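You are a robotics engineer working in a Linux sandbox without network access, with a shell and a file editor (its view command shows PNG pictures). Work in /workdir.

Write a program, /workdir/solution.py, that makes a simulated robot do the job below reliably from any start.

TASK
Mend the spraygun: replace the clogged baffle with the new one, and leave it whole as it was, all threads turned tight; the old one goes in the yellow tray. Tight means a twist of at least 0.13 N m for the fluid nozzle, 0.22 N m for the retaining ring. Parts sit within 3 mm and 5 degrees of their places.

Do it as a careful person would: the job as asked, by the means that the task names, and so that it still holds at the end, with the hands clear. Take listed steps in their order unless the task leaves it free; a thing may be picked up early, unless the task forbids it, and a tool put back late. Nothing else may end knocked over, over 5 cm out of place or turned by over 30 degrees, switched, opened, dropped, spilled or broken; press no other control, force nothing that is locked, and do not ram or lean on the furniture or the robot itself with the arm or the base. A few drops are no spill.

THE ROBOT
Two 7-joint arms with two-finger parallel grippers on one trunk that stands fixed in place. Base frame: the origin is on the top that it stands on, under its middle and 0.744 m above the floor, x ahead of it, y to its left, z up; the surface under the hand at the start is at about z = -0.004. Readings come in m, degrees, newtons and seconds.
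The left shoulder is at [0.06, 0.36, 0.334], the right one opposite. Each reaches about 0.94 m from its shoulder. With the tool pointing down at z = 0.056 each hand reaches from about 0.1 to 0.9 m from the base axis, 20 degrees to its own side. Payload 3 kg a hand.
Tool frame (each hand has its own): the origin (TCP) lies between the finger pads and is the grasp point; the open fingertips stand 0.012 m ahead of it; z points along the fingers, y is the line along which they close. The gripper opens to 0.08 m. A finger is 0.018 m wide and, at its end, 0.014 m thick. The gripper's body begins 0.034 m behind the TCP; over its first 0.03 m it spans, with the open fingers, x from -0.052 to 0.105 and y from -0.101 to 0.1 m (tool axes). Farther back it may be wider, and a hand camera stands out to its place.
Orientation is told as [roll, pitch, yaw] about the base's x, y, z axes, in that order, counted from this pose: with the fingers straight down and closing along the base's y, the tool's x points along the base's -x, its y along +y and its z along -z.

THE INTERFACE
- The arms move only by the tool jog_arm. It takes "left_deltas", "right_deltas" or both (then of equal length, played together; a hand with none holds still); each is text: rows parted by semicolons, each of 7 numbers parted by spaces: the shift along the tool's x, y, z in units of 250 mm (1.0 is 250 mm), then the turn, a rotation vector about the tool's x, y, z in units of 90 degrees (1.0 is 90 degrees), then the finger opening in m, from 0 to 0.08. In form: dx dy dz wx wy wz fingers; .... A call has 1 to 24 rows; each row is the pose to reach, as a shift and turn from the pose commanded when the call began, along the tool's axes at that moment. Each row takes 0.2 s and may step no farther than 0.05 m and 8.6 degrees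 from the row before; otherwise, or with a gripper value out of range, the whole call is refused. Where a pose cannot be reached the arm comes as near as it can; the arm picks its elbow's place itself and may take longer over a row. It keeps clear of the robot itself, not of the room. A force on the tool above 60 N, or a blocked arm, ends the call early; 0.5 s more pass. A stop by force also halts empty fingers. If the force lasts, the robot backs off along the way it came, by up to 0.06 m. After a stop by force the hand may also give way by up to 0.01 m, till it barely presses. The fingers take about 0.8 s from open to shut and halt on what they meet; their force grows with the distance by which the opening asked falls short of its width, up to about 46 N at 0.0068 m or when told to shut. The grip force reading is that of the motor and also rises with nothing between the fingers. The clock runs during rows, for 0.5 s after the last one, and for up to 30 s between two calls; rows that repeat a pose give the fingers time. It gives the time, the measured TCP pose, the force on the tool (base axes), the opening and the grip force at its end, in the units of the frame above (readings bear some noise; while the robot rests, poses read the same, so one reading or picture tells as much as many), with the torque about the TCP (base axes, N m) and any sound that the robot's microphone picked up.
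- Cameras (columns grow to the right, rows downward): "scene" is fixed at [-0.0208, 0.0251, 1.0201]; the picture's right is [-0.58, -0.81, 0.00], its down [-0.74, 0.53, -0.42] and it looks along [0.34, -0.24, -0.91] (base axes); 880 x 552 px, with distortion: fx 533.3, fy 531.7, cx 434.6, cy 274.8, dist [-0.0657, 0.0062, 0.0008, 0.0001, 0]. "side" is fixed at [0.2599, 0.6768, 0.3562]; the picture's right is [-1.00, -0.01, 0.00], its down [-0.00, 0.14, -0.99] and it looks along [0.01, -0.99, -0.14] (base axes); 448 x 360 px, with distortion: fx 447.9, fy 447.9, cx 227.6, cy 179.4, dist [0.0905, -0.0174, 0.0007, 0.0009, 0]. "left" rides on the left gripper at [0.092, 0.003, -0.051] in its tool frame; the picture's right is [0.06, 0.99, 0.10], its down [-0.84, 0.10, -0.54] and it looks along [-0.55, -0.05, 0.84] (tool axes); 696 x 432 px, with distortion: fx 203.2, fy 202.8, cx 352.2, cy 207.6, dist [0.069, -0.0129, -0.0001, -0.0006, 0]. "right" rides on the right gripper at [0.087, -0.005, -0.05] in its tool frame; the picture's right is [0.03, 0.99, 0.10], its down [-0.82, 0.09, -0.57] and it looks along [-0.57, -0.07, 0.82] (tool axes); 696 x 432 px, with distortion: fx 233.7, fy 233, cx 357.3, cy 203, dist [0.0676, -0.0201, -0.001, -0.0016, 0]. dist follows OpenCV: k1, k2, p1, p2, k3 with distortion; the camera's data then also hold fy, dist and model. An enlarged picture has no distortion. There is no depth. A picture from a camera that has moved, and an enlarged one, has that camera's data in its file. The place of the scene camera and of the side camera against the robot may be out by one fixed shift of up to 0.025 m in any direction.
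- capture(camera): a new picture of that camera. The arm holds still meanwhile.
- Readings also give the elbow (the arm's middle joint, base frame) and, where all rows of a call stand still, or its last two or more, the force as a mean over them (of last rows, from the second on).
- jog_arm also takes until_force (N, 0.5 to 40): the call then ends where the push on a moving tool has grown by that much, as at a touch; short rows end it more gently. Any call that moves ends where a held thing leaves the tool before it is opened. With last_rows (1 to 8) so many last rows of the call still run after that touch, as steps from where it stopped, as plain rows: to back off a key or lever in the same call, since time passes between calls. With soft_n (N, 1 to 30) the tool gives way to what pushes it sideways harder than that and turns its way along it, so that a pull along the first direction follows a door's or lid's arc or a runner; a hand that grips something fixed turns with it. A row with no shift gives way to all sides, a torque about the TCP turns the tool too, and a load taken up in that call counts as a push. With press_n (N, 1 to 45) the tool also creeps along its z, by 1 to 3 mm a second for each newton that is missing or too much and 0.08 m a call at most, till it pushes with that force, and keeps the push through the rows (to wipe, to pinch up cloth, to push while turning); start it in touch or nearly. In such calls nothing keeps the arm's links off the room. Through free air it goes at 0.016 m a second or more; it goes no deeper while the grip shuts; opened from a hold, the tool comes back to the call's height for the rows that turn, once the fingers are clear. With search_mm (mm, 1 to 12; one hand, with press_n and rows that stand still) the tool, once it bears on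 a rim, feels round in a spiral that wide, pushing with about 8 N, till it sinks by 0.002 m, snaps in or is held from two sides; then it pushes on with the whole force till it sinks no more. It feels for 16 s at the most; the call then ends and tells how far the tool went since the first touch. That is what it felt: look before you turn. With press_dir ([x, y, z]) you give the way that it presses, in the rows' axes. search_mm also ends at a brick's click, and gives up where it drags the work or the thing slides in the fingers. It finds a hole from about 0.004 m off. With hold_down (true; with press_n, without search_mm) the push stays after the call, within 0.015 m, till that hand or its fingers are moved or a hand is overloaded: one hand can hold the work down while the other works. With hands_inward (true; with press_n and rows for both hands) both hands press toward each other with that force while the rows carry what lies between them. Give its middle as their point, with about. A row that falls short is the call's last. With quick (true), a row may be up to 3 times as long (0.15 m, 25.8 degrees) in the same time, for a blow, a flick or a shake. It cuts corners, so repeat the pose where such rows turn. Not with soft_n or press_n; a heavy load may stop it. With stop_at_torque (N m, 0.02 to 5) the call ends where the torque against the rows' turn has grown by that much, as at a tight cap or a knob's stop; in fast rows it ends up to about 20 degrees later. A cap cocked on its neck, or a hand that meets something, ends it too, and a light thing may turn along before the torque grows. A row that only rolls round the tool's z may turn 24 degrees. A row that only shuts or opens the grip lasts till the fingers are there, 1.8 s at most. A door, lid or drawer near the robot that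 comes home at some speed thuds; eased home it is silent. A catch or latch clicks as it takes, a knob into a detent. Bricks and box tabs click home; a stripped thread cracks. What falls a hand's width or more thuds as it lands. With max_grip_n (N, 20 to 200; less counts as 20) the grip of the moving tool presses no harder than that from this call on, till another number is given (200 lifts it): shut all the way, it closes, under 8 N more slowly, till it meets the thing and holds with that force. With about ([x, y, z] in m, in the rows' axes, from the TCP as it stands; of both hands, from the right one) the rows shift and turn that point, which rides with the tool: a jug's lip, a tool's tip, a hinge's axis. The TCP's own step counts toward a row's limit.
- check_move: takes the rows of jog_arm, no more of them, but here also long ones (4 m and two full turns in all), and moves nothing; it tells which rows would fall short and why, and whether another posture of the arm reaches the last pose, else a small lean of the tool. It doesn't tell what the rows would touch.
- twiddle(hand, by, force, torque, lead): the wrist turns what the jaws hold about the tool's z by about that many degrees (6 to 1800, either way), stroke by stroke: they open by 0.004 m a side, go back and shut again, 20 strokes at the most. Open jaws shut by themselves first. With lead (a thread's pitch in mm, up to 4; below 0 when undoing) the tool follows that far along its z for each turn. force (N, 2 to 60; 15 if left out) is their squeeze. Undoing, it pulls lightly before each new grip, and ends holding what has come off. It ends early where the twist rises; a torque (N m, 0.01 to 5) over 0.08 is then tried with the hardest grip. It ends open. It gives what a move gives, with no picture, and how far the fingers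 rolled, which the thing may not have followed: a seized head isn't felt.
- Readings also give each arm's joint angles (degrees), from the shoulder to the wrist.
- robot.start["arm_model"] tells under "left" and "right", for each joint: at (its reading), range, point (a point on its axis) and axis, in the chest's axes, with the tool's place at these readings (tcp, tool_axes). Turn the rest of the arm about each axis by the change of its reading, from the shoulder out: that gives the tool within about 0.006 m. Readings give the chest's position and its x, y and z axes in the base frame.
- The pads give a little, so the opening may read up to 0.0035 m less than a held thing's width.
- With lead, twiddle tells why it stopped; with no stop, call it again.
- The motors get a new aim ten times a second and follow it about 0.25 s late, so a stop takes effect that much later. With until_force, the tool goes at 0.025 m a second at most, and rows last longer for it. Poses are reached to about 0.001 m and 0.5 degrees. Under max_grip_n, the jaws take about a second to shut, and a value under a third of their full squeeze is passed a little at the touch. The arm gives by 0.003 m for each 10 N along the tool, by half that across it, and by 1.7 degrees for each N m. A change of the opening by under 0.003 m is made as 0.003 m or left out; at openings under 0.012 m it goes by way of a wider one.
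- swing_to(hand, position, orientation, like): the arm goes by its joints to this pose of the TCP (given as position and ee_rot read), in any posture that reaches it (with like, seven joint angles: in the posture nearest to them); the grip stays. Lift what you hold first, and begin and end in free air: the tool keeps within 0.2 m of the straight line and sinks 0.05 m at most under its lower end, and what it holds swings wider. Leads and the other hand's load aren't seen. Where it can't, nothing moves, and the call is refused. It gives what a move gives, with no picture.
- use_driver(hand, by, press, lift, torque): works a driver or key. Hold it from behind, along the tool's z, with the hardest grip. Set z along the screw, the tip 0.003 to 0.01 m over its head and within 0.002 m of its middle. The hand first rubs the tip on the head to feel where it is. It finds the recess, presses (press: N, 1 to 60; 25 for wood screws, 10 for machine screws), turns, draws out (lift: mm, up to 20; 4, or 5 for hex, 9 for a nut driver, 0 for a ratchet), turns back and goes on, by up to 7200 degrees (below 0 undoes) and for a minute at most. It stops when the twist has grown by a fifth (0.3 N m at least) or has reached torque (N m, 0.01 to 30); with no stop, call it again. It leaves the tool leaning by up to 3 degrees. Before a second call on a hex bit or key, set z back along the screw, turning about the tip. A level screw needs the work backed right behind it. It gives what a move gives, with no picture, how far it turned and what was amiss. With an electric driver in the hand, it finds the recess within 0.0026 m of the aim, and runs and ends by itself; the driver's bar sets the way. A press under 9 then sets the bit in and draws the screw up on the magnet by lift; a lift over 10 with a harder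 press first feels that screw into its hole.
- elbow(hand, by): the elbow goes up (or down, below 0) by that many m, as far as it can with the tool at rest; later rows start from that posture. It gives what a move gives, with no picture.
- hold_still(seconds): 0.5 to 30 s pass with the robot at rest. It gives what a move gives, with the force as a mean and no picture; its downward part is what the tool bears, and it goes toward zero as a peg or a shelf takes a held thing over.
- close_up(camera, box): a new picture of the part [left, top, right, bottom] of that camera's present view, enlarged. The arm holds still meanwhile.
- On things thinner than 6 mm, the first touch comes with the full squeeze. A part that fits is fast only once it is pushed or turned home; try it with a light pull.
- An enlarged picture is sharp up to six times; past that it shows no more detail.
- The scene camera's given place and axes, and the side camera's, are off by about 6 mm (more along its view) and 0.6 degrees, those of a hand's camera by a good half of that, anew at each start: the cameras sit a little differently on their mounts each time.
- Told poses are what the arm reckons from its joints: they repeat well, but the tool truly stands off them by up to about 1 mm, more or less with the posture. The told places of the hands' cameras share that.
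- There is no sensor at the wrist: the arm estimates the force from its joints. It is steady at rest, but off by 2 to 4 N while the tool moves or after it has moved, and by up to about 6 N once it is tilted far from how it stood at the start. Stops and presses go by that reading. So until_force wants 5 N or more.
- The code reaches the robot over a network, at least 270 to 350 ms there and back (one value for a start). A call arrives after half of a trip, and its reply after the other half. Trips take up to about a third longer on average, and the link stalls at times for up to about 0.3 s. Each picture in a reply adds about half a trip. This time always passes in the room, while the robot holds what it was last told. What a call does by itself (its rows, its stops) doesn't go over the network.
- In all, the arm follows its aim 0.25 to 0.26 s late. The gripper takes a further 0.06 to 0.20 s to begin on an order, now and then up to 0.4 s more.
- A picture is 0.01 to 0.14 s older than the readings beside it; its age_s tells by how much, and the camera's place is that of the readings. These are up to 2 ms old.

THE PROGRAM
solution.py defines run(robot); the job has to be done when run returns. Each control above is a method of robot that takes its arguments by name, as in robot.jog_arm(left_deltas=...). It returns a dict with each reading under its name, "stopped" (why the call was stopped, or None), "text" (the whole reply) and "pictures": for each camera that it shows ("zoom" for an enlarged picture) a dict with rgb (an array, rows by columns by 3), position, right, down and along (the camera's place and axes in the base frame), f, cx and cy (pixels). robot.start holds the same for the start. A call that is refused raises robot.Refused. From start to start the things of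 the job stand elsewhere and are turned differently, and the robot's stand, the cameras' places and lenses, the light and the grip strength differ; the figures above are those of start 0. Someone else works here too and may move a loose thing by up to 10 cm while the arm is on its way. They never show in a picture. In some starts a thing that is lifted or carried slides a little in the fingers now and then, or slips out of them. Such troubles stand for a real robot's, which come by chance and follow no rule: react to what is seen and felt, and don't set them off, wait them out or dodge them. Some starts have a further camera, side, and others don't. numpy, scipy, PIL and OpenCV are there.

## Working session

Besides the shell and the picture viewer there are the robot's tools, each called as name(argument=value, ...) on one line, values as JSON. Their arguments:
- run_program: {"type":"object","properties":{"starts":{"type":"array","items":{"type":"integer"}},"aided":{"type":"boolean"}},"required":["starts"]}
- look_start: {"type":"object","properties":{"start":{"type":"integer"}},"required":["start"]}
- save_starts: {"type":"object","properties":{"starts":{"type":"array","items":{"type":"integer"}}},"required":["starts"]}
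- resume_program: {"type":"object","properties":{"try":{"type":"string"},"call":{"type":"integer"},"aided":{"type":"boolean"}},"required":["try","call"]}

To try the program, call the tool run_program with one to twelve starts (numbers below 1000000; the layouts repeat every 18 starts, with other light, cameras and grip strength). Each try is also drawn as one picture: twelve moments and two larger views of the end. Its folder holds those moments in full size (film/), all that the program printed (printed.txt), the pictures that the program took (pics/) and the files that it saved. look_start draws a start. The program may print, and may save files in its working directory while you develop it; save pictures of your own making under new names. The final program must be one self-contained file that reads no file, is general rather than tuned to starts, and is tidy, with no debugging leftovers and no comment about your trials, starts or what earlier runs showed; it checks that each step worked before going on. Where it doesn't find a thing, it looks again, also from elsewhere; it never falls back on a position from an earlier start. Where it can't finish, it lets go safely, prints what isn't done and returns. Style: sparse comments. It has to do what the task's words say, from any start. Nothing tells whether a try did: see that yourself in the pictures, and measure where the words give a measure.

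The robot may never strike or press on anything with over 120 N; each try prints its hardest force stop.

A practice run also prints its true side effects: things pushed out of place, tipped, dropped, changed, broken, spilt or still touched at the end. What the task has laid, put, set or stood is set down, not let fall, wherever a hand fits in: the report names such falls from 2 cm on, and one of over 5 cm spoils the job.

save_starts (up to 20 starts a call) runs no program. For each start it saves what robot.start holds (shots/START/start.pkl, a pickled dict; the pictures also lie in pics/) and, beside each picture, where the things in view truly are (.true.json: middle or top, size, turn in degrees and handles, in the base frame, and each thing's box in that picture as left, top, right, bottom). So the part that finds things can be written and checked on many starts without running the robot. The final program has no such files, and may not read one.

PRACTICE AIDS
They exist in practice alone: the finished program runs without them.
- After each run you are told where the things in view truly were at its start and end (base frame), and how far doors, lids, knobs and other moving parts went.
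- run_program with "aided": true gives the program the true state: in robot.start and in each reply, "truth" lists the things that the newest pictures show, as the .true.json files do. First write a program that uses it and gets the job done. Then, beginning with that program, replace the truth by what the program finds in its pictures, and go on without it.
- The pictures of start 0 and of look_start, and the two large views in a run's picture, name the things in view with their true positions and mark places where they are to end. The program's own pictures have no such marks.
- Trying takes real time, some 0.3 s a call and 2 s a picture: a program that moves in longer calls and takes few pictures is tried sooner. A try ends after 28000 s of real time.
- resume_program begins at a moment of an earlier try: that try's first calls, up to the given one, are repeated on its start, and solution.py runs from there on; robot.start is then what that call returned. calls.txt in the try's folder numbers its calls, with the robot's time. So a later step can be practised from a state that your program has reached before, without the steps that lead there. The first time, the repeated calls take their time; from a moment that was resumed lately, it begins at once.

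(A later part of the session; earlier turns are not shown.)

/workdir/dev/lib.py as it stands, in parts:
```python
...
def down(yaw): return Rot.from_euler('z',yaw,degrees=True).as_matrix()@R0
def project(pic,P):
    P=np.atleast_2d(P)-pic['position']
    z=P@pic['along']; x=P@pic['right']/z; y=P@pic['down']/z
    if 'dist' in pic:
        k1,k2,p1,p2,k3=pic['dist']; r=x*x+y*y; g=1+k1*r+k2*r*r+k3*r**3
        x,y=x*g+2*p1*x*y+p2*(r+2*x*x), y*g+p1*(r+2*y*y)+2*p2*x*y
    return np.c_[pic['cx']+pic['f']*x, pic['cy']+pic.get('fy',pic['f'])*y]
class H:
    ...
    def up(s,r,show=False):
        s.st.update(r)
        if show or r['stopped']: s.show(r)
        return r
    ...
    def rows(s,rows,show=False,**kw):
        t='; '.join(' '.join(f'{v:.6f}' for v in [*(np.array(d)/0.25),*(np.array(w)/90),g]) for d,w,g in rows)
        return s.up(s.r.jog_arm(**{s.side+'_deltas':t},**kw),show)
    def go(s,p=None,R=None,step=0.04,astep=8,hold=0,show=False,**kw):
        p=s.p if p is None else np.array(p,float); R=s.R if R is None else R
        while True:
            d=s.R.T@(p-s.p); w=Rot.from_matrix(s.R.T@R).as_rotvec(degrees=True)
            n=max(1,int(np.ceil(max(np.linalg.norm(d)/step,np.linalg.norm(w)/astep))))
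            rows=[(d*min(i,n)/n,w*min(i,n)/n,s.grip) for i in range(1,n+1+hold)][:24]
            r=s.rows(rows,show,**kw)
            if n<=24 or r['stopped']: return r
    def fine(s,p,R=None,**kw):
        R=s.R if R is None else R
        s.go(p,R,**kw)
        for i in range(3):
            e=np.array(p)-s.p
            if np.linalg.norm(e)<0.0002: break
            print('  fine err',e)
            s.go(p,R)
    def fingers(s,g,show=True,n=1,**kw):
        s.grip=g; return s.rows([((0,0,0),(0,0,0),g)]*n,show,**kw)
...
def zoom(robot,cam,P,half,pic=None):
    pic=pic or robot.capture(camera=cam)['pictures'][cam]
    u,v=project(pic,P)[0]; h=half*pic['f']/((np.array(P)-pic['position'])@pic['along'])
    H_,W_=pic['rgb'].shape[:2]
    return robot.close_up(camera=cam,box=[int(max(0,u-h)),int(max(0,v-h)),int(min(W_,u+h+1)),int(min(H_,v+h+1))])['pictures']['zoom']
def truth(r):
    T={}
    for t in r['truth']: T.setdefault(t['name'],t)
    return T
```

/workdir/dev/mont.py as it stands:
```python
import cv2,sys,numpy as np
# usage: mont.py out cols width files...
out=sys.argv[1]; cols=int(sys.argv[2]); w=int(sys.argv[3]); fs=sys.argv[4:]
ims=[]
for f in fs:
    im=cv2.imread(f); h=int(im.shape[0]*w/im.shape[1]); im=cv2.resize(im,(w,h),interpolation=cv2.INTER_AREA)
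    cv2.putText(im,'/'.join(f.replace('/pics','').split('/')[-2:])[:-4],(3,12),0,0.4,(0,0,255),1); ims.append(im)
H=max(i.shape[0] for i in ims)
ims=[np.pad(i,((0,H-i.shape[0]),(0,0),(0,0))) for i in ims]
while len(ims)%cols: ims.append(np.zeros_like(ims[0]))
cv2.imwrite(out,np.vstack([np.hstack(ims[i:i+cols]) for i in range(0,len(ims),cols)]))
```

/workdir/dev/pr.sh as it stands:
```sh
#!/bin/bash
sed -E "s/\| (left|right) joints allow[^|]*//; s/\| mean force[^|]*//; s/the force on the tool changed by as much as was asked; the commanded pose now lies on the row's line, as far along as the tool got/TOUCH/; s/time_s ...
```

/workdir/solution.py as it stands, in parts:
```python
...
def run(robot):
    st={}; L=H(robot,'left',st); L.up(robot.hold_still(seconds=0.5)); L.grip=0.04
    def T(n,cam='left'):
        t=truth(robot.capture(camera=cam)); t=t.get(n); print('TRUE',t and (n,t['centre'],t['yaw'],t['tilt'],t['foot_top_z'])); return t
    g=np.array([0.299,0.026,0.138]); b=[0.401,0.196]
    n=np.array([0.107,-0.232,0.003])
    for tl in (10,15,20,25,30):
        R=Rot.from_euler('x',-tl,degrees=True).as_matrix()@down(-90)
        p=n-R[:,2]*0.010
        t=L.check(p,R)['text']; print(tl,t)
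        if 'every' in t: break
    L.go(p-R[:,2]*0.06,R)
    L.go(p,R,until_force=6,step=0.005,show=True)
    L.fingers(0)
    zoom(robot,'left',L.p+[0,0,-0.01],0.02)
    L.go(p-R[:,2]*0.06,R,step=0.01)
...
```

```bash
cd /workdir; dev/pr.sh runs/012_start0/printed.txt | head -10; tail -1 runs/012_start0/calls.txt; python3 dev/mont.py pics/m.jpg 2 600 runs/012_start0/pics/*zoom.png
```

```text
10 left hand would fall short: row 1 (row 1: the arm would meet the robot's body; short by 0.022 m and 2.0 degrees; no clear posture reaches the last pose from here; it does with the tool turned by [-15.0, 0.0, 0.0] degrees about the base axes)
15 left hand would fall short: row 1 (row 1: the arm would meet the robot's body; short by 0.014 m and 2.0 degrees; no clear posture reaches the last pose from here; it does with the tool turned by [-11.0, -10.0, 3.0] degrees about the base axes)
20 every row is in reach
 377.5 | p: [0.1068, -0.2216, 0.0347] | ee_rot: [0.1, -20.0, -90.1] | force: [-0.7, 0.5, 1.2] | moment: [-0.27, 0.01, 0.02] | grip_width: 0.0403 | grip_force: 0.1 | q: [81.3, 34.7, 3.5, 129.8, -1.4, -4.4, -4.9] | stopped in row 10 (left hand): TOUCH
 380.5 | p: [0.1073, -0.2205, 0.0343] | ee_rot: [0.1, -20.0, -89.8] | force: [0.0, -0.1, 2.5] | moment: [-0.08, -0.03, 0.02] | grip_width: 0.0 | grip_force: 36.0 | q: [81.4, 34.7, 3.3, 129.9, -1.2, -4.5, -4.7] 
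TRUE ('baffle', [0.102, -0.232, 0.002], -62.0, 0, [-0.004, 0.007])
 389.2 | p: [0.1703, -0.0501, 0.011] | ee_rot: [-0.1, -19.8, -90.1] | force: [-0.9, 2.3, 3.3] | moment: [-0.14, -0.07, 0.13] | grip_width: 0.0 | grip_force: 35.4 | q: [64.3, 30.1, 4.6, 155.4, -12.7, -24.3, -9.8] | stopped in row 6 (left hand): TOUCH
TRUE ('baffle', [0.102, -0.232, 0.002], -62.0, 0, [-0.004, 0.007])
 399.0 | p: [0.1252, -0.1702, 0.0542] | ee_rot: [-4.1, -6.2, -29.9] | force: [-0.8, 0.9, 0.0] | moment: [-0.19, -0.11, 0.07] | grip_width: 0.0 | grip_force: 35.3 | q: [89.5, 26.2, -5.8, 133.9, -0.5, 13.1, 54.8] 
TRUE ('baffle', [0.102, -0.232, 0.002], -62.0, 0, [-0.004, 0.007])
198 428.2 s close_up
```

View /workdir/pics/m.jpg

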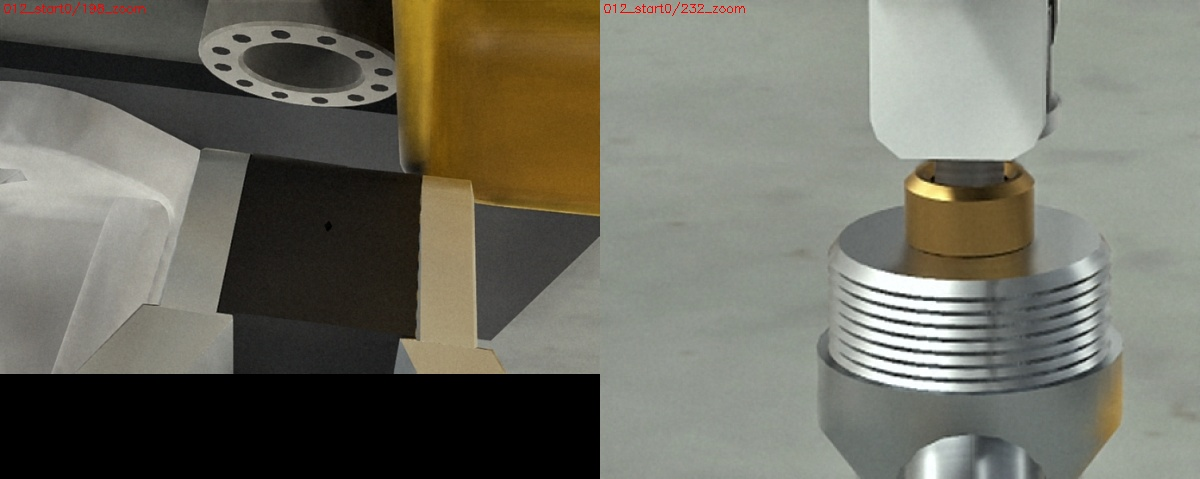

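```bash
cd /workdir; 
python3 - <<'E'
s=open('solution.py').read()
s=s.replace("Rot.from_euler('x',-tl,degrees=True).as_matrix()@down(-90)","down(-120)@Rot.from_euler('y',-tl,degrees=True).as_matrix()").replace("(10,15,20,25,30)","(20,25,30,35,40)").replace("L.grip=0.04","L.grip=0.033")
s+='''    for i in range(3):
        r=L.up(robot.twiddle(hand='left',by=1400,force=25,lead=1.0,torque=0.2),True)
        T('fluid nozzle');T('baffle')
        if r['stopped']: break
    zoom(robot,'side',g+[0,0,0.01],0.025)
'''
open('solution.py','w').write(s)
E
```

```text
(no output)
```

resume_program(try="011_start0", call=157, aided=true)

```text
start 0: the program ran to its end; ended at 507 s after 44 calls; force stops 0; side effects: the hand isn't clear of gun nozzle; picture: runs/013_start0/film.png
truly, at the start (base frame, m): baffle middle [0.107, -0.232, 0.002], turned -63.0 degrees; air cap middle [0.299, 0.026, 0.159], turned -87.0 degrees; retaining ring middle [0.299, 0.026, 0.138], turned -87.0 degrees; yellow tray top [0.174, -0.162, 0.0], turned 98.0 degrees; leaflet middle [0.584, -0.147, 0.135], turned -100.0 degrees
truly, at the end (base frame, m): baffle middle [0.3, 0.026, 0.139], turned -64.0 degrees; air cap middle [0.36, 0.099, 0.012], turned -87.0 degrees; fluid nozzle middle [0.299, 0.026, 0.15], turned 49.0 degrees; retaining ring middle [0.33, 0.16, 0.008], turned 0.0 degrees; clogged baffle middle [0.174, -0.16, 0.005], turned -180.0 degrees; yellow tray top [0.174, -0.16, 0.0], turned 98.0 degrees; yellow tray middle [0.174, -0.16, 0.008], turned 98.0 degrees; leaflet middle [0.584, -0.147, 0.135], turned -100.0 degrees
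.168, -0.053, 0.002], -63.0, 0, [-0.004, 0.007])
 time_s: 398.6 | position: [0.1679, -0.0525, 0.0103] | ee_rot: [-0.3, -0.1, -0.1] | force: [-0.7, 1.4, 0.6] | mean force: [-0.73, 1.34, 0.54] | moment: [-0.15, -0.01, 0.27] | grip_width: 0.0245 | grip_force: 16.4 | joint angles: [102.1, 27.1, -18.3, 145.1, 43.3, 11.9, 43.0] | left joints allow a turn about the tool's z of: [330.0, -90.0]
TRUE ('baffle', [0.3, 0.025, 0.152], -63.0, 0, [0.147, 0.157])
 time_s: 407.2 | position: [0.2993, 0.0258, 0.1473] | ee_rot: [-0.1, -0.1, -0.1] | force: [-1.0, 0.9, 1.0] | moment: [-0.2, -0.11, 0.06] | grip_width: 0.0245 | grip_force: 16.8 | joint angles: [118.5, -6.0, -66.1, 154.1, -11.6, 28.7, 62.6] | left joints allow a turn about the tool's z of: [310.0, -60.0] | stopped in row 9 (left hand): the force on the tool changed by as much as was asked; the commanded pose now lies on the row's line, as far along as the tool got
TRUE ('baffle', [0.3, 0.026, 0.139], -63.0, 0, [0.133, 0.144])
TRUE ('baffle', [0.3, 0.026, 0.139], -63.0, 0, [0.133, 0.144])
 time_s: 419.8 | position: [0.4017, 0.1957, 0.026] | ee_rot: [0.1, 0.0, 0.0] | force: [-0.4, 0.2, 0.9] | mean force: [-0.45, 0.17, 1.49] | moment: [-0.2, 0.04, -0.11] | grip_width: 0.0167 | grip_force: 17.1 | joint angles: [143.8, -31.3, -132.7, 150.0, -72.4, 23.7, 77.4] | left joints allow a turn about the tool's z of: [290.0, -50.0]
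TRUE ('fluid nozzle', [0.299, 0.026, 0.163], -26.0, 1, [0.148, 0.178])
 time_s: 429.8 | position: [0.2986, 0.0257, 0.1614] | ee_rot: [0.1, 0.1, 0.0] | force: [0.1, 0.1, 1.9] | moment: [-0.11, 0.09, 0.04] | grip_width: 0.0167 | grip_force: 17.1 | joint angles: [119.1, -11.6, -67.7, 153.4, -20.0, 32.8, 68.8] | left joints allow a turn about the tool's z of: [310.0, -50.0] | stopped in row 8 (left hand): the force on the tool changed by as much as was asked; the commanded pose now lies on the row's line, as far along as the tool got
TRUE ('fluid nozzle', [0.299, 0.026, 0.152], -27.0, 0, [0.137, 0.167])
 time_s: 504.4 | position: [0.2985, 0.0258, 0.1583] | ee_rot: [-0.5, -0.2, 136.4] | force: [-1.3, 0.0, 0.0] | mean force: [-1.06, -0.04, -0.05] | moment: [0.0, -0.15, -0.05] | grip_width: 0.0273 | grip_force: 0.0 | joint angles: [115.5, -9.2, -63.5, 153.6, -16.6, 31.9, -157.0] | fingers rolled: 961.0 | strokes: 8 | stopped: the twist at the wrist rose to the torque asked for
TRUE ('fluid nozzle', [0.299, 0.026, 0.15], 49.0, 0, [0.135, 0.164])
TRUE ('baffle', [0.3, 0.026, 0.139], -64.0, 0, [0.133, 0.144])
```

```bash
cd /workdir; dev/pr.sh runs/013_start0/printed.txt | head -12; tail -1 runs/013_start0/calls.txt; python3 dev/mont.py pics/m.jpg 3 500 runs/013_start0/pics/*zoom.png
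```

```text
20 every row is in reach
 377.5 | p: [0.1086, -0.229, 0.0128] | ee_rot: [-0.2, -20.2, -119.9] | force: [-0.6, 0.5, 0.3] | moment: [-0.14, 0.01, 0.21] | grip_width: 0.0335 | grip_force: 0.0 | q: [61.4, 41.0, 21.4, 125.0, 2.4, 1.3, -46.2] 
 379.1 | p: [0.1088, -0.2292, 0.0125] | ee_rot: [-0.2, -20.2, -119.8] | force: [-0.1, 0.4, 0.8] | moment: [-0.17, 0.0, 0.13] | grip_width: 0.0245 | grip_force: 17.8 | q: [61.4, 41.0, 21.4, 124.9, 2.4, 1.3, -46.1] 
TRUE ('baffle', [0.117, -0.214, 0.058], -63.0, 0, [0.053, 0.063])
 388.0 | p: [0.1704, -0.0507, 0.0116] | ee_rot: [-0.1, -19.8, -119.9] | force: [-0.8, 1.1, 1.9] | moment: [-0.24, -0.06, 0.18] | grip_width: 0.0245 | grip_force: 17.2 | q: [33.1, 32.9, 32.9, 153.7, 0.6, -12.4, -60.4] | stopped in row 7 (left hand): TOUCH
TRUE ('baffle', [0.168, -0.053, 0.002], -63.0, 0, [-0.004, 0.007])
 398.6 | p: [0.1679, -0.0525, 0.0103] | ee_rot: [-0.3, -0.1, -0.1] | force: [-0.7, 1.4, 0.6] | moment: [-0.15, -0.01, 0.27] | grip_width: 0.0245 | grip_force: 16.4 | q: [102.1, 27.1, -18.3, 145.1, 43.3, 11.9, 43.0] 
TRUE ('baffle', [0.3, 0.025, 0.152], -63.0, 0, [0.147, 0.157])
 407.2 | p: [0.2993, 0.0258, 0.1473] | ee_rot: [-0.1, -0.1, -0.1] | force: [-1.0, 0.9, 1.0] | moment: [-0.2, -0.11, 0.06] | grip_width: 0.0245 | grip_force: 16.8 | q: [118.5, -6.0, -66.1, 154.1, -11.6, 28.7, 62.6] | stopped in row 9 (left hand): TOUCH
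TRUE ('baffle', [0.3, 0.026, 0.139], -63.0, 0, [0.133, 0.144])
TRUE ('baffle', [0.3, 0.026, 0.139], -63.0, 0, [0.133, 0.144])
 419.8 | p: [0.4017, 0.1957, 0.026] | ee_rot: [0.1, 0.0, 0.0] | force: [-0.4, 0.2, 0.9] | moment: [-0.2, 0.04, -0.11] | grip_width: 0.0167 | grip_force: 17.1 | q: [143.8, -31.3, -132.7, 150.0, -72.4, 23.7, 77.4] 
201 506.3 s close_up
```

View /workdir/pics/m.jpg

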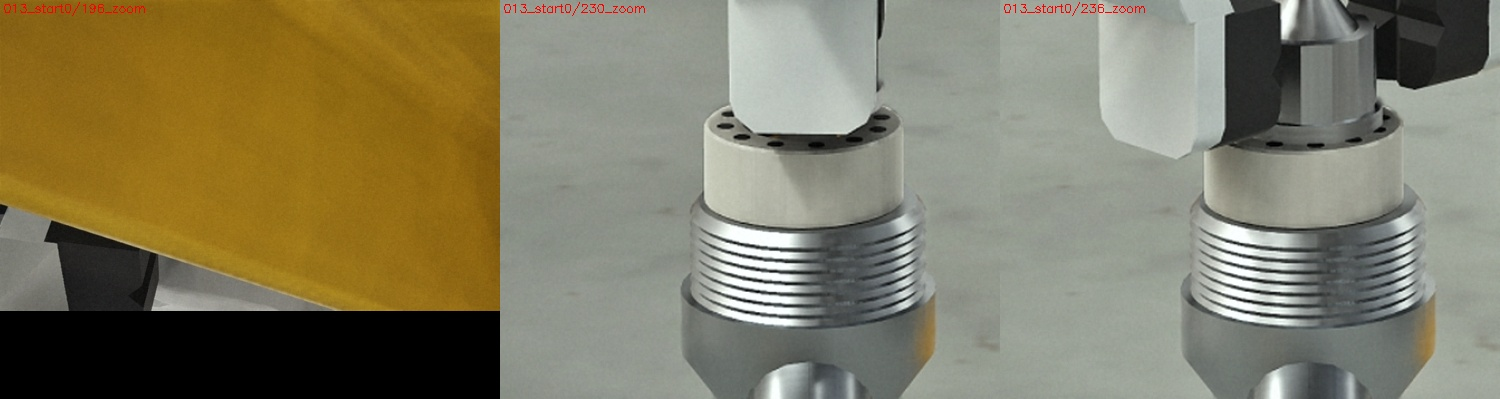

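```bash
cd /workdir; 
cat > solution.py <<'E'
import sys; sys.path.insert(0,'/workdir/dev')
from lib import *
def run(robot):
    st={}; L=H(robot,'left',st); L.up(robot.hold_still(seconds=0.5)); L.grip=0.04
    def T(n,cam='left'):
        t=truth(robot.capture(camera=cam)); t=t.get(n); print('TRUE',t and (n,t['centre'],t['yaw'],t['tilt'],t['foot_top_z'])); return t
    g=np.array([0.299,0.026,0.138])
    L.go([g[0],g[1],0.2])
    L.go([g[0],g[1],0.2],down(0))
    L.up(robot.swing_to(hand='left',position=[0.3,0.03,0.26],orientation=[0,0,0],like=[52,-20,0,148,0,50,50]),True)
    L.go([0.36,0.099,0.2],down(-90))
    L.go([0.36,0.099,0.05],down(-90))
    L.go([0.36,0.099,0.014],down(-90),step=0.01)
    L.fingers(0,max_grip_n=30)
    L.go([0.36,0.099,0.21],down(-90),step=0.02)
    L.go([g[0],g[1],0.21],down(-90))
    L.go([g[0],g[1],0.19],down(-90))
    T('air cap')
    L.go([g[0],g[1],0.155],down(-90),until_force=6,step=0.003,show=True)
    T('air cap')
    L.fingers(0.055,show=False)
    L.go([g[0],g[1],0.21],down(-90))
    T('air cap')
    L.go([0.33,0.16,0.21],down(-90))
    L.go([0.33,0.16,0.05],down(-90))
    L.go([0.33,0.16,0.016],down(-90),step=0.01)
    L.fingers(0)
    L.go([0.33,0.16,0.22],down(-90),step=0.02)
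    L.go([g[0],g[1],0.22],down(0))
    L.go([g[0],g[1],0.2],down(0))
    L.go([g[0],g[1],0.14],down(0),until_force=6,step=0.003,show=True)
    T('retaining ring');T('air cap')
    for i in range(3):
        r=L.up(robot.twiddle(hand='left',by=1800,force=25,lead=1.25,torque=0.35),True)
        T('retaining ring');T('air cap')
        if r['stopped']: break
    L.go([g[0],g[1],0.3])
    zoom(robot,'side',g+[0,0,0.01],0.035)
E
```

```text
(no output)
```

resume_program(try="013_start0", call=199, aided=true)

```text
start 0: the program ran to its end; ended at 661 s after 36 calls; force stops 0; side effects: none; picture: runs/014_start0/film.png
truly, at the start (base frame, m): baffle middle [0.107, -0.232, 0.002], turned -63.0 degrees; air cap middle [0.299, 0.026, 0.159], turned -87.0 degrees; retaining ring middle [0.299, 0.026, 0.138], turned -87.0 degrees; yellow tray top [0.174, -0.162, 0.0], turned 98.0 degrees; leaflet middle [0.584, -0.147, 0.135], turned -100.0 degrees
truly, at the end (base frame, m): air cap middle [0.299, 0.026, 0.159], turned -88.0 degrees; retaining ring middle [0.299, 0.026, 0.138], turned -100.0 degrees; clogged baffle middle [0.174, -0.16, 0.005], turned -180.0 degrees; yellow tray top [0.174, -0.16, 0.0], turned 98.0 degrees; yellow tray middle [0.174, -0.16, 0.008], turned 98.0 degrees; leaflet middle [0.584, -0.147, 0.135], turned -100.0 degrees
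)
 time_s: 534.2 | position: [0.2989, 0.0264, 0.1614] | ee_rot: [-0.1, -0.1, -90.0] | force: [-1.6, 0.0, 0.6] | moment: [-0.05, 0.01, 0.1] | grip_width: 0.0242 | grip_force: 27.1 | joint angles: [65.7, -5.1, -11.7, 154.1, -1.8, 30.8, -34.3] | left joints allow a turn about the tool's z of: [170.0, -150.0] | stopped in row 12 (left hand): the force on the tool changed by as much as was asked; the commanded pose now lies on the row's line, as far along as the tool got
TRUE ('air cap', [0.299, 0.026, 0.159], -88.0, 0, [0.144, 0.174])
TRUE ('air cap', [0.299, 0.027, 0.159], -88.0, 0, [0.144, 0.174])
 time_s: 546.3 | position: [0.3293, 0.1598, 0.0153] | ee_rot: [0.1, 0.0, -90.0] | force: [-0.6, -0.2, 0.6] | mean force: [-0.64, -0.43, 0.57] | moment: [-0.15, -0.04, -0.09] | grip_width: 0.0381 | grip_force: 27.8 | joint angles: [43.3, 18.5, 1.0, 162.1, 30.5, -0.8, -76.3] | left joints allow a turn about the tool's z of: [210.0, -230.0]
 time_s: 558.2 | position: [0.2986, 0.0257, 0.1502] | ee_rot: [0.0, -0.1, 0.5] | force: [-0.5, 1.0, 1.4] | moment: [-0.33, -0.03, 0.06] | grip_width: 0.0381 | grip_force: 27.4 | joint angles: [53.7, -3.1, 0.8, 154.3, 0.0, 28.7, 55.0] | left joints allow a turn about the tool's z of: [260.0, -60.0] | stopped in row 19 (left hand): the force on the tool changed by as much as was asked; the commanded pose now lies on the row's line, as far along as the tool got
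TRUE ('retaining ring', [0.299, 0.026, 0.143], 91.0, 0, [0.131, 0.155])
TRUE ('air cap', [0.299, 0.026, 0.159], -88.0, 0, [0.144, 0.174])
 time_s: 627.8 | position: [0.2989, 0.0254, 0.1464] | ee_rot: [-0.7, 0.7, 119.7] | force: [-1.1, -0.4, 1.5] | mean force: [-1.34, -0.56, 0.87] | moment: [-0.05, -0.25, 0.02] | grip_width: 0.0583 | grip_force: 0.1 | joint angles: [39.6, -2.6, 15.2, 154.7, 0.2, 27.1, -185.7] | fingers rolled: 1140.0 | strokes: 7
TRUE ('retaining ring', [0.299, 0.026, 0.138], 30.0, 0, [0.127, 0.15])
TRUE ('air cap', [0.299, 0.026, 0.159], -88.0, 0, [0.144, 0.174])
 time_s: 656.9 | position: [0.2989, 0.0256, 0.1454] | ee_rot: [0.6, 0.6, -150.7] | force: [-1.2, 0.1, 0.4] | mean force: [-1.16, 0.14, 0.48] | moment: [0.0, 0.07, -0.08] | grip_width: 0.058 | grip_force: 0.0 | joint angles: [35.0, -2.5, 19.8, 154.7, 0.8, 27.0, -96.6] | fingers rolled: 118.0 | strokes: 3 | stopped: the twist at the wrist rose to the torque asked for
TRUE ('retaining ring', [0.299, 0.026, 0.138], -100.0, 0, [0.126, 0.15])
TRUE ('air cap', [0.299, 0.026, 0.159], -88.0, 0, [0.144, 0.174])
```

```bash
cd /workdir; dev/pr.sh runs/014_start0/printed.txt | head -6; tail -22 runs/014_start0/calls.txt | tr '\n' ';'
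```

```text
 516.7 | p: [0.2997, 0.03, 0.2602] | ee_rot: [0.1, 0.0, -0.2] | force: [-0.7, -0.5, 0.9] | moment: [-0.1, -0.04, -0.1] | grip_width: 0.0403 | grip_force: 0.1 | q: [52.8, -18.6, 1.2, 150.0, 0.4, 48.6, 53.5]
 525.1 | p: [0.3601, 0.0988, 0.0142] | ee_rot: [0.3, -0.2, -90.0] | force: [-0.1, -0.3, 0.5] | moment: [-0.09, -0.09, 0.13] | grip_width: 0.0242 | grip_force: 27.0 | q: [49.6, 22.2, -4.4, 152.8, 18.4, 5.0, -62.8] 
TRUE ('air cap', [0.3, 0.027, 0.188], -88.0, 0, [0.173, 0.203])
 534.2 | p: [0.2989, 0.0264, 0.1614] | ee_rot: [-0.1, -0.1, -90.0] | force: [-1.6, 0.0, 0.6] | moment: [-0.05, 0.01, 0.1] | grip_width: 0.0242 | grip_force: 27.1 | q: [65.7, -5.1, -11.7, 154.1, -1.8, 30.8, -34.3] | stopped in row 12 (left hand): TOUCH
TRUE ('air cap', [0.299, 0.026, 0.159], -88.0, 0, [0.144, 0.174])
TRUE ('air cap', [0.299, 0.027, 0.159], -88.0, 0, [0.144, 0.174])
214 536.1 s jog_arm;215 537.3 s jog_arm;216 537.7 s capture;217 540.2 s jog_arm;218 542.9 s jog_arm;219 544.5 s jog_arm;220 546.3 s jog_arm;221 549.4 s jog_arm;222 552.6 s jog_arm;223 553.7 s jog_arm;224 558.2 s jog_arm;225 558.5 s capture;226 559.0 s capture;227 627.8 s twiddle;228 628.2 s capture;229 628.7 s capture;230 656.9 s twiddle;231 657.2 s capture;232 657.8 s capture;233 659.5 s jog_arm;234 659.9 s capture;235 660.4 s close_up;
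```

View /workdir/runs/014_start0/film.png

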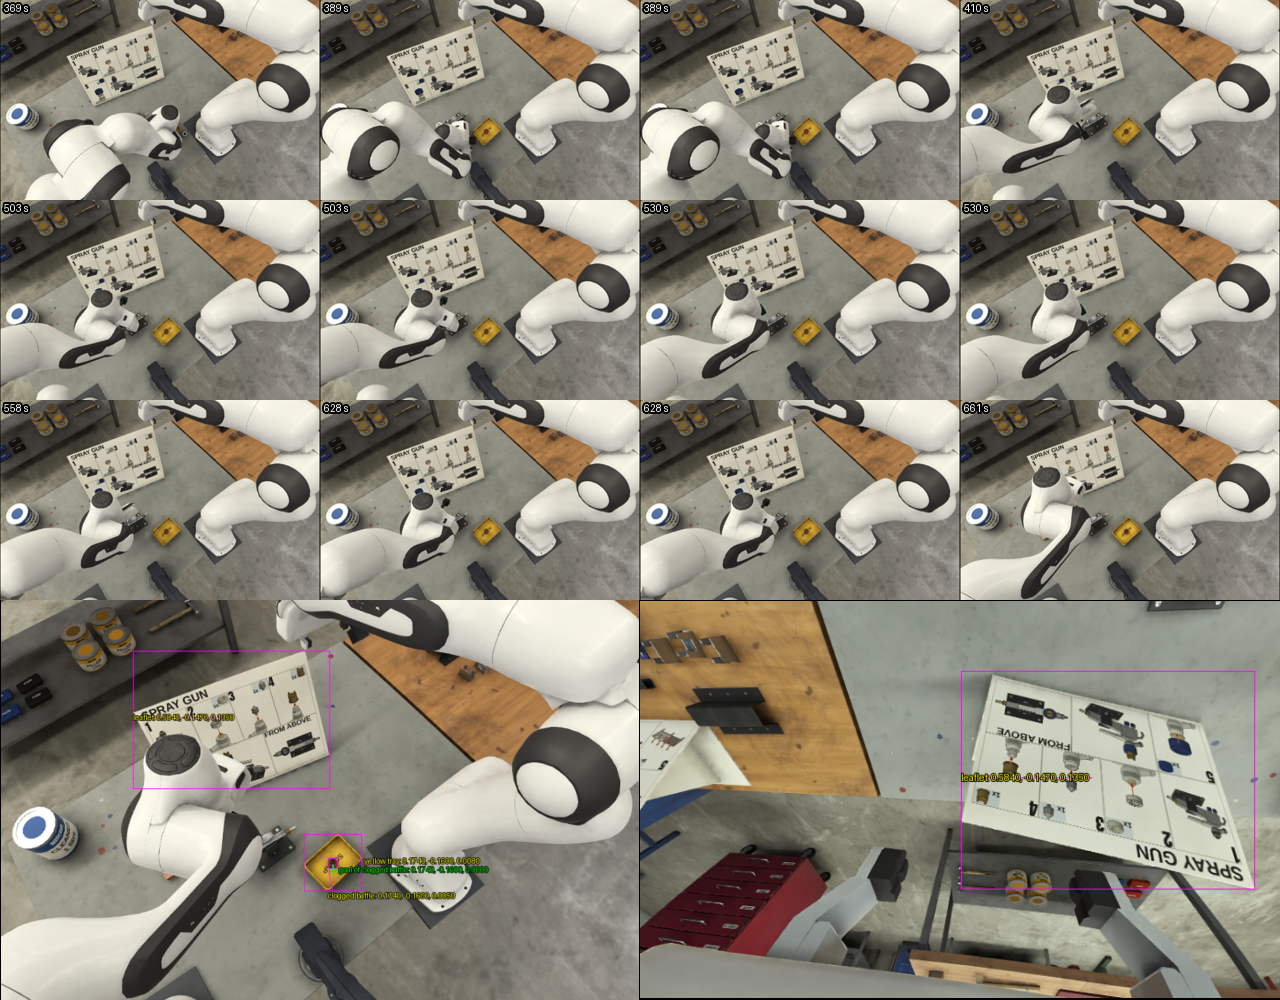

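```bash
cd /workdir
cat > /tmp/a.py <<'E'
import sys; sys.path.insert(0,'dev')
from lib import *
import json
def ortho(pic,z,x0,x1,y0,y1,res):
    xs=np.arange(x1,x0,-res); ys=np.arange(y1,y0,-res)
    X,Y=np.meshgrid(xs,ys,indexing='ij'); uv=project(pic,np.c_[X.ravel(),Y.ravel(),np.full(X.size,z)]).astype(np.float32).reshape(*X.shape,2)
    im=cv2.remap(pic['rgb'][:,:,::-1].copy(),uv[...,0],uv[...,1],cv2.INTER_CUBIC)
    for x in np.arange(np.ceil(x0*10)/10,x1,0.1):
        r=int((x1-x)/res); cv2.line(im,(0,r),(im.shape[1],r),(0,200,0),1); cv2.putText(im,f'{x:.1f}',(0,r),0,0.4,(0,0,255))
    for y in np.arange(np.ceil(y0*10)/10,y1,0.1):
        r=int((y1-y)/res); cv2.line(im,(r,0),(r,im.shape[0]),(0,200,0),1); cv2.putText(im,f'{y:.1f}',(r,10),0,0.4,(0,0,255))
    return im
o=[]
for s in (14,10):
    d=pickle.load(open(f'shots/{s}/start.pkl','rb'))
    o.append(ortho(d['pictures']['scene'],0,-0.2,0.35,-0.52,0.52,0.001))
# side view on plane y=0
d=pickle.load(open('shots/0/start.pkl','rb'))
for s in range(36):
    p=pickle.load(open(f'shots/{s}/start.pkl','rb'))['pictures']['side']; print(s,p['position'],p['along'],end=' | ')
cv2.imwrite('pics/m.jpg',np.vstack(o))
E
python3 /tmp/a.py
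```

```text
0 [0.2599 0.6768 0.3562] [ 0.0109 -0.9901 -0.1399] | 1 [-0.4594  0.2005  0.5191] [ 0.8352 -0.4345 -0.337 ] | 2 [-0.3269  0.4279  0.5881] [ 0.6556 -0.6223 -0.4277] | 3 [0.853  0.8306 0.5586] [-0.5385 -0.7751 -0.3306] | 4 [ 0.4474 -0.9492  0.4902] [-0.151   0.9201 -0.3614] | 5 [-0.7195  0.86    0.5534] [ 0.6437 -0.7314 -0.225 ] | 6 [ 1.5717 -0.0899  0.4914] [-0.9769  0.1169 -0.1789] | 7 [-0.469   0.3741  0.4871] [ 0.7176 -0.6289 -0.2991] | 8 [-0.4457  0.2823  0.3607] [ 0.7696 -0.6136 -0.1765] | 9 [-0.279   0.3972  0.873 ] [ 0.4404 -0.6118 -0.6571] | 10 [ 0.7036 -0.7624  0.5273] [-0.4939  0.7996 -0.3416] | 11 [ 0.6846 -0.7965  0.4523] [-0.2665  0.92   -0.2872] | 12 [-1.1685  0.4352  0.5881] [ 0.8823 -0.4004 -0.2475] | 13 [ 0.5596 -0.9028  0.3967] [-0.4333  0.8703 -0.2342] | 14 [0.0514 0.6578 0.5764] [ 0.3897 -0.8263 -0.4067] | 15 [-1.1142  0.7969  0.6328] [ 0.7746 -0.58   -0.2523] | 16 [-0.3375  0.4006  0.5578] [ 0.6731 -0.6285 -0.3899] | 17 [0.3499 0.583  0.5252] [-0.1546 -0.8951 -0.4182] | 18 [0.2137 0.7532 0.4185] [ 0.1339 -0.9714 -0.1959] | 19 [-0.7656  0.3734  0.5477] [ 0.8544 -0.4462 -0.2662] | 20 [-1.0019  0.614   0.8686] [ 0.782  -0.4601 -0.4204] | 21 [0.2751 0.6536 0.5598] [ 0.0827 -0.8933 -0.4419] | 22 [ 0.6585 -0.8711  0.4374] [-0.455   0.8191 -0.3492] | 23 [-0.1777  0.3471  0.5099] [ 0.6655 -0.6434 -0.3784] | 24 [ 1.5134 -0.0903  0.6729] [-0.9426  0.129  -0.3079] | 25 [-0.4754  0.3367  0.4982] [ 0.7425 -0.589  -0.319 ] | 26 [-0.5671  0.6245  0.5405] [ 0.6469 -0.712  -0.2732] | 27 [-0.445   0.5474  0.4667] [ 0.7061 -0.658  -0.2617] | 28 [ 0.5528 -0.8367  0.435 ] [-0.3669  0.9042 -0.2188] | 29 [1.0215 0.5013 0.376 ] [-0.6901 -0.6822 -0.2418] | 30 [-0.7527  0.3522  0.5428] [ 0.8244 -0.4823 -0.2963] | 31 [ 0.7896 -1.5637  0.8512] [-0.3598  0.846  -0.3936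] | 32 [0.3331 0.6535 0.5712] [-0.0574 -0.8862 -0.4597] | 33 [-0.3824  0.4077  0.5087] [ 0.6194 -0.7068 -0.3417] | 34 [-0.3735  0.4067  0.3817] [ 0.6844 -0.7055 -0.1843] | 35 [0.1479 0.9625 0.4906] [ 0.1989 -0.9525 -0.2308] | 
```

View /workdir/pics/m.jpg

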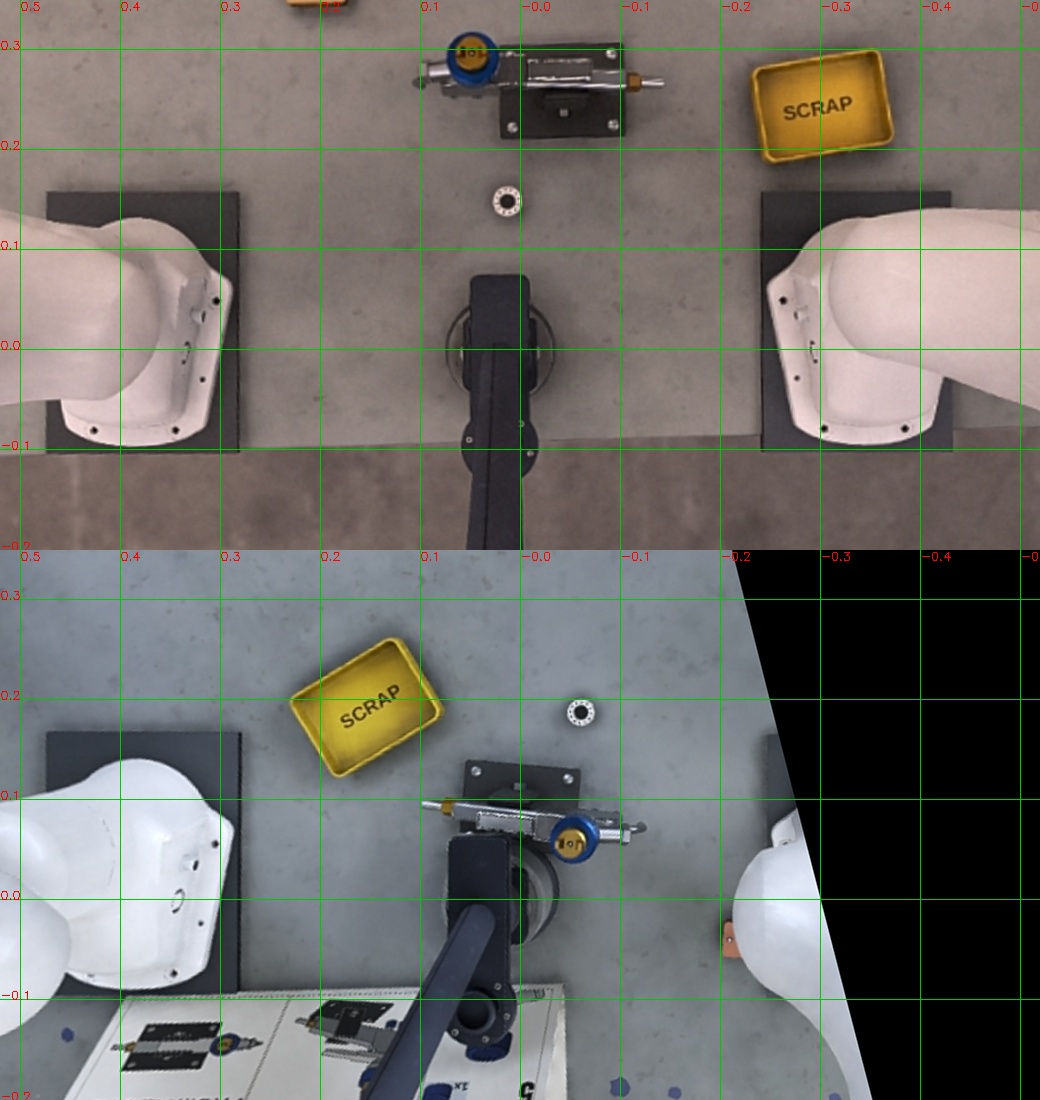

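```bash
cd /workdir; 
cat > solution.py <<'E'
import sys; sys.path.insert(0,'/workdir/dev')
from lib import *
def run(robot):
    st={}; L=H(robot,'left',st); L.up(robot.hold_still(seconds=0.5)); L.grip=0.03
    def T(n,cam='left'):
        t=truth(robot.capture(camera=cam)); t=t.get(n); return t['yaw']
    L.rows([((0,0,0),(0,0,20*i),0.03) for i in range(1,4)])
    for i in range(4):
        L.rows([((0,0,0),(0,0,2),0.03)]); print('free',st['left_ee_rot'][2],st['left_moment'][2])
    L.fingers(0,max_grip_n=200,show=False)
    for i in range(30):
        r=L.rows([((0,0,0),(0,0,2),0)]); print(st['left_ee_rot'][2],st['left_moment'][2],st['left_grip_width'],st['left_grip_force'],T('fluid nozzle'),[k for k in r if 'sound' in k or 'hear' in k])
E
```

```text
(no output)
```

resume_program(try="013_start0", call=199, aided=true)

```text
start 0: the program ran to its end; ended at 558 s after 67 calls; force stops 0; side effects: gun nozzle is still touched; picture: runs/015_start0/film.png
truly, at the start (base frame, m): baffle middle [0.107, -0.232, 0.002], turned -63.0 degrees; air cap middle [0.299, 0.026, 0.159], turned -87.0 degrees; retaining ring middle [0.299, 0.026, 0.138], turned -87.0 degrees; yellow tray top [0.174, -0.162, 0.0], turned 98.0 degrees; leaflet middle [0.584, -0.147, 0.135], turned -100.0 degrees
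truly, at the end (base frame, m): baffle middle [0.299, 0.026, 0.139], turned -56.0 degrees; air cap middle [0.36, 0.099, 0.012], turned -87.0 degrees; fluid nozzle middle [0.299, 0.026, 0.15], turned 36.0 degrees; retaining ring middle [0.33, 0.16, 0.008], turned 0.0 degrees; clogged baffle middle [0.174, -0.16, 0.005], turned -180.0 degrees; yellow tray top [0.174, -0.16, 0.0], turned 98.0 degrees; yellow tray middle [0.174, -0.16, 0.008], turned 98.0 degrees; leaflet middle [0.584, -0.147, 0.135], turned -100.0 degrees
free 63.8 0.02
free 62.1 -0.06
free 59.5 -0.03
free 57.7 0.1
56.3 0.37 0.0164 45.6 38.0 []
54.4 0.23 0.0161 45.9 37.0 []
52.2 0.4 0.0161 45.9 36.0 []
50.0 0.2 0.0161 45.7 36.0 []
48.0 0.09 0.0161 46.1 36.0 []
46.2 0.39 0.0161 45.7 35.0 []
44.5 0.13 0.0161 45.3 35.0 []
44.3 0.12 0.0161 45.9 35.0 []
44.1 0.03 0.0161 45.6 35.0 []
44.0 -0.1 0.0161 46.3 35.0 []
43.8 -0.16 0.0161 45.9 36.0 []
43.7 -0.17 0.0161 45.4 36.0 []
43.6 -0.06 0.0161 45.9 36.0 []
43.5 -0.29 0.0161 45.5 36.0 []
43.2 0.18 0.0161 45.8 36.0 []
43.1 0.08 0.0161 46.2 36.0 []
43.1 0.04 0.0161 46.1 36.0 []
42.9 0.06 0.0161 46.1 36.0 []
42.6 0.0 0.0161 45.9 36.0 []
42.4 0.09 0.0161 46.0 36.0 []
42.2 0.0 0.0161 46.1 36.0 []
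42.1 -0.07 0.0161 46.3 36.0 []
42.0 -0.12 0.0161 46.0 36.0 []
41.4 -0.15 0.0161 46.4 36.0 []
41.4 -0.16 0.0161 45.8 36.0 []
41.4 -0.25 0.0161 45.9 36.0 []
40.7 -0.01 0.0164 46.2 36.0 []
40.7 -0.05 0.0164 45.8 36.0 []
40.5 0.02 0.0164 46.5 36.0 []
40.3 -0.02 0.0164 46.1 36.0 []
```

```bash
cd /workdir; 
cat > solution.py <<'E'
import sys; sys.path.insert(0,'/workdir/dev')
from lib import *
def run(robot):
    st={}; L=H(robot,'left',st); L.up(robot.hold_still(seconds=0.5)); g=st['left_grip_width']
    name='fluid nozzle' if g<0.04 else 'retaining ring'
    def T(n,cam='left'):
        t=truth(robot.capture(camera=cam)); return t[n]['yaw'],t['air cap']['yaw']
    L.rows([((0,0,0),(0,0,-20*i),g) for i in range(1,7)])
    print('back',st['left_ee_rot'][2],st['left_moment'][2])
    L.rows([((0,0,0),(0,0,-8),g)])
    for i in range(4):
        L.rows([((0,0,0),(0,0,2),g)]); print('free',st['left_ee_rot'][2],st['left_moment'][2],T(name))
    L.fingers(0,max_grip_n=200,show=False)
    for i in range(28):
        r=L.rows([((0,0,0),(0,0,2 if i else 0),0)]); print(st['left_ee_rot'][2],st['left_moment'][2],st['left_grip_width'],T(name),[k for k in r['text'].split('\n') if not k.startswith(('left','right','chest','time'))])
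E
```

```text
(no output)
```

resume_program(try="013_start0", call=199, aided=true)

```text
start 0: the program ran to its end; ended at 559 s after 68 calls; force stops 0; side effects: gun nozzle is still touched; picture: runs/016_start0/film.png
truly, at the start (base frame, m): baffle middle [0.107, -0.232, 0.002], turned -63.0 degrees; air cap middle [0.299, 0.026, 0.159], turned -87.0 degrees; retaining ring middle [0.299, 0.026, 0.138], turned -87.0 degrees; yellow tray top [0.174, -0.162, 0.0], turned 98.0 degrees; leaflet middle [0.584, -0.147, 0.135], turned -100.0 degrees
truly, at the end (base frame, m): baffle middle [0.299, 0.026, 0.139], turned -63.0 degrees; air cap middle [0.36, 0.099, 0.012], turned -87.0 degrees; fluid nozzle middle [0.299, 0.026, 0.15], turned 26.0 degrees; retaining ring middle [0.33, 0.16, 0.008], turned 0.0 degrees; clogged baffle middle [0.174, -0.16, 0.005], turned -180.0 degrees; yellow tray top [0.174, -0.16, 0.0], turned 98.0 degrees; yellow tray middle [0.174, -0.16, 0.008], turned 98.0 degrees; leaflet middle [0.584, -0.147, 0.135], turned -100.0 degrees
back -114.0 -0.07
free -108.3 -0.05 (38.0, -87.0)
free -110.3 0.11 (38.0, -87.0)
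free -112.2 0.0 (38.0, -87.0)
free -114.1 -0.03 (38.0, -87.0)
-114.4 -0.1 0.0164 (38.0, -87.0) []
-115.9 0.3 0.0164 (38.0, -87.0) []
-117.8 0.26 0.0164 (38.0, -87.0) []
-119.9 0.29 0.0161 (37.0, -87.0) []
-121.7 0.17 0.0161 (37.0, -87.0) []
-123.8 0.22 0.0161 (36.0, -87.0) []
-125.6 0.18 0.0164 (35.0, -87.0) []
-127.5 0.43 0.0164 (35.0, -87.0) []
-129.7 0.25 0.0161 (34.0, -87.0) []
-131.6 0.26 0.0161 (33.0, -87.0) []
-134.0 0.32 0.0161 (33.0, -87.0) []
-136.1 0.34 0.0161 (33.0, -87.0) []
-137.7 -0.11 0.0161 (32.0, -87.0) []
-139.9 0.2 0.0161 (32.0, -87.0) []
-142.0 0.25 0.0161 (32.0, -87.0) []
-143.7 0.17 0.0164 (32.0, -87.0) []
-145.9 0.14 0.0164 (31.0, -87.0) []
-147.7 0.24 0.0164 (31.0, -87.0) []
-149.7 0.4 0.0161 (30.0, -87.0) []
-151.5 0.19 0.0161 (30.0, -87.0) []
-153.6 0.26 0.0164 (29.0, -87.0) []
-155.8 0.43 0.0164 (29.0, -87.0) []
-157.8 0.4 0.0161 (28.0, -87.0) []
-159.8 0.26 0.0161 (28.0, -87.0) []
-161.6 0.21 0.0161 (27.0, -87.0) []
-163.7 0.28 0.0161 (27.0, -87.0) []
-165.9 0.19 0.0161 (27.0, -87.0) []
-167.6 0.29 0.0161 (26.0, -87.0) []
```

resume_program(try="014_start0", call=230, aided=true)

```text
start 0: the program ran to its end; ended at 712 s after 68 calls; force stops 0; side effects: gun ring is still touched; picture: runs/017_start0/film.png
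truly, at the start (base frame, m): baffle middle [0.107, -0.232, 0.002], turned -63.0 degrees; air cap middle [0.299, 0.026, 0.159], turned -87.0 degrees; retaining ring middle [0.299, 0.026, 0.138], turned -87.0 degrees; yellow tray top [0.174, -0.162, 0.0], turned 98.0 degrees; leaflet middle [0.584, -0.147, 0.135], turned -100.0 degrees
truly, at the end (base frame, m): baffle middle [0.299, 0.026, 0.139], turned -54.0 degrees; air cap middle [0.299, 0.026, 0.159], turned -88.0 degrees; fluid nozzle middle [0.299, 0.026, 0.15], turned 38.0 degrees; retaining ring middle [0.299, 0.026, 0.138], turned -102.0 degrees; clogged baffle middle [0.174, -0.16, 0.005], turned -180.0 degrees; yellow tray top [0.174, -0.16, 0.0], turned 98.0 degrees; yellow tray middle [0.174, -0.16, 0.008], turned 98.0 degrees; leaflet middle [0.584, -0.147, 0.135], turned -100.0 degrees
back -26.8 0.14
free -21.0 -0.09 (-101.0, -88.0)
free -23.4 -0.05 (-101.0, -88.0)
free -25.1 0.02 (-101.0, -88.0)
free -27.1 -0.05 (-101.0, -88.0)
-27.1 -0.07 0.0387 (-101.0, -88.0) []
-28.2 0.63 0.0387 (-102.0, -88.0) []
-30.1 0.72 0.0387 (-102.0, -88.0) []
-32.1 0.74 0.0387 (-102.0, -88.0) []
-34.2 0.6 0.0384 (-102.0, -88.0) []
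-36.4 0.49 0.0381 (-102.0, -88.0) []
-38.5 0.47 0.0381 (-102.0, -88.0) []
-40.1 0.58 0.0378 (-102.0, -88.0) []
-41.5 0.78 0.0378 (-102.0, -88.0) []
-43.2 1.18 0.0381 (-102.0, -88.0) []
-45.3 0.99 0.0381 (-102.0, -88.0) []
-47.4 0.97 0.0384 (-102.0, -88.0) []
-49.3 1.09 0.0384 (-102.0, -88.0) []
-51.5 0.88 0.0387 (-102.0, -88.0) []
-53.7 0.93 0.0387 (-102.0, -88.0) []
-55.9 0.83 0.0387 (-102.0, -88.0) []
-57.8 0.83 0.0387 (-102.0, -88.0) []
-59.8 0.75 0.0387 (-102.0, -88.0) []
-61.9 0.69 0.0387 (-102.0, -88.0) []
-64.3 0.38 0.0384 (-102.0, -88.0) []
-66.3 0.51 0.0384 (-102.0, -88.0) []
-68.5 0.48 0.0381 (-102.0, -88.0) []
-70.1 0.62 0.0381 (-102.0, -88.0) []
-71.6 0.96 0.0381 (-102.0, -88.0) []
-73.7 0.97 0.0381 (-102.0, -88.0) []
-75.4 1.14 0.0381 (-102.0, -88.0) []
-77.2 1.05 0.0384 (-102.0, -88.0) []
-79.5 0.9 0.0384 (-102.0, -88.0) []
```

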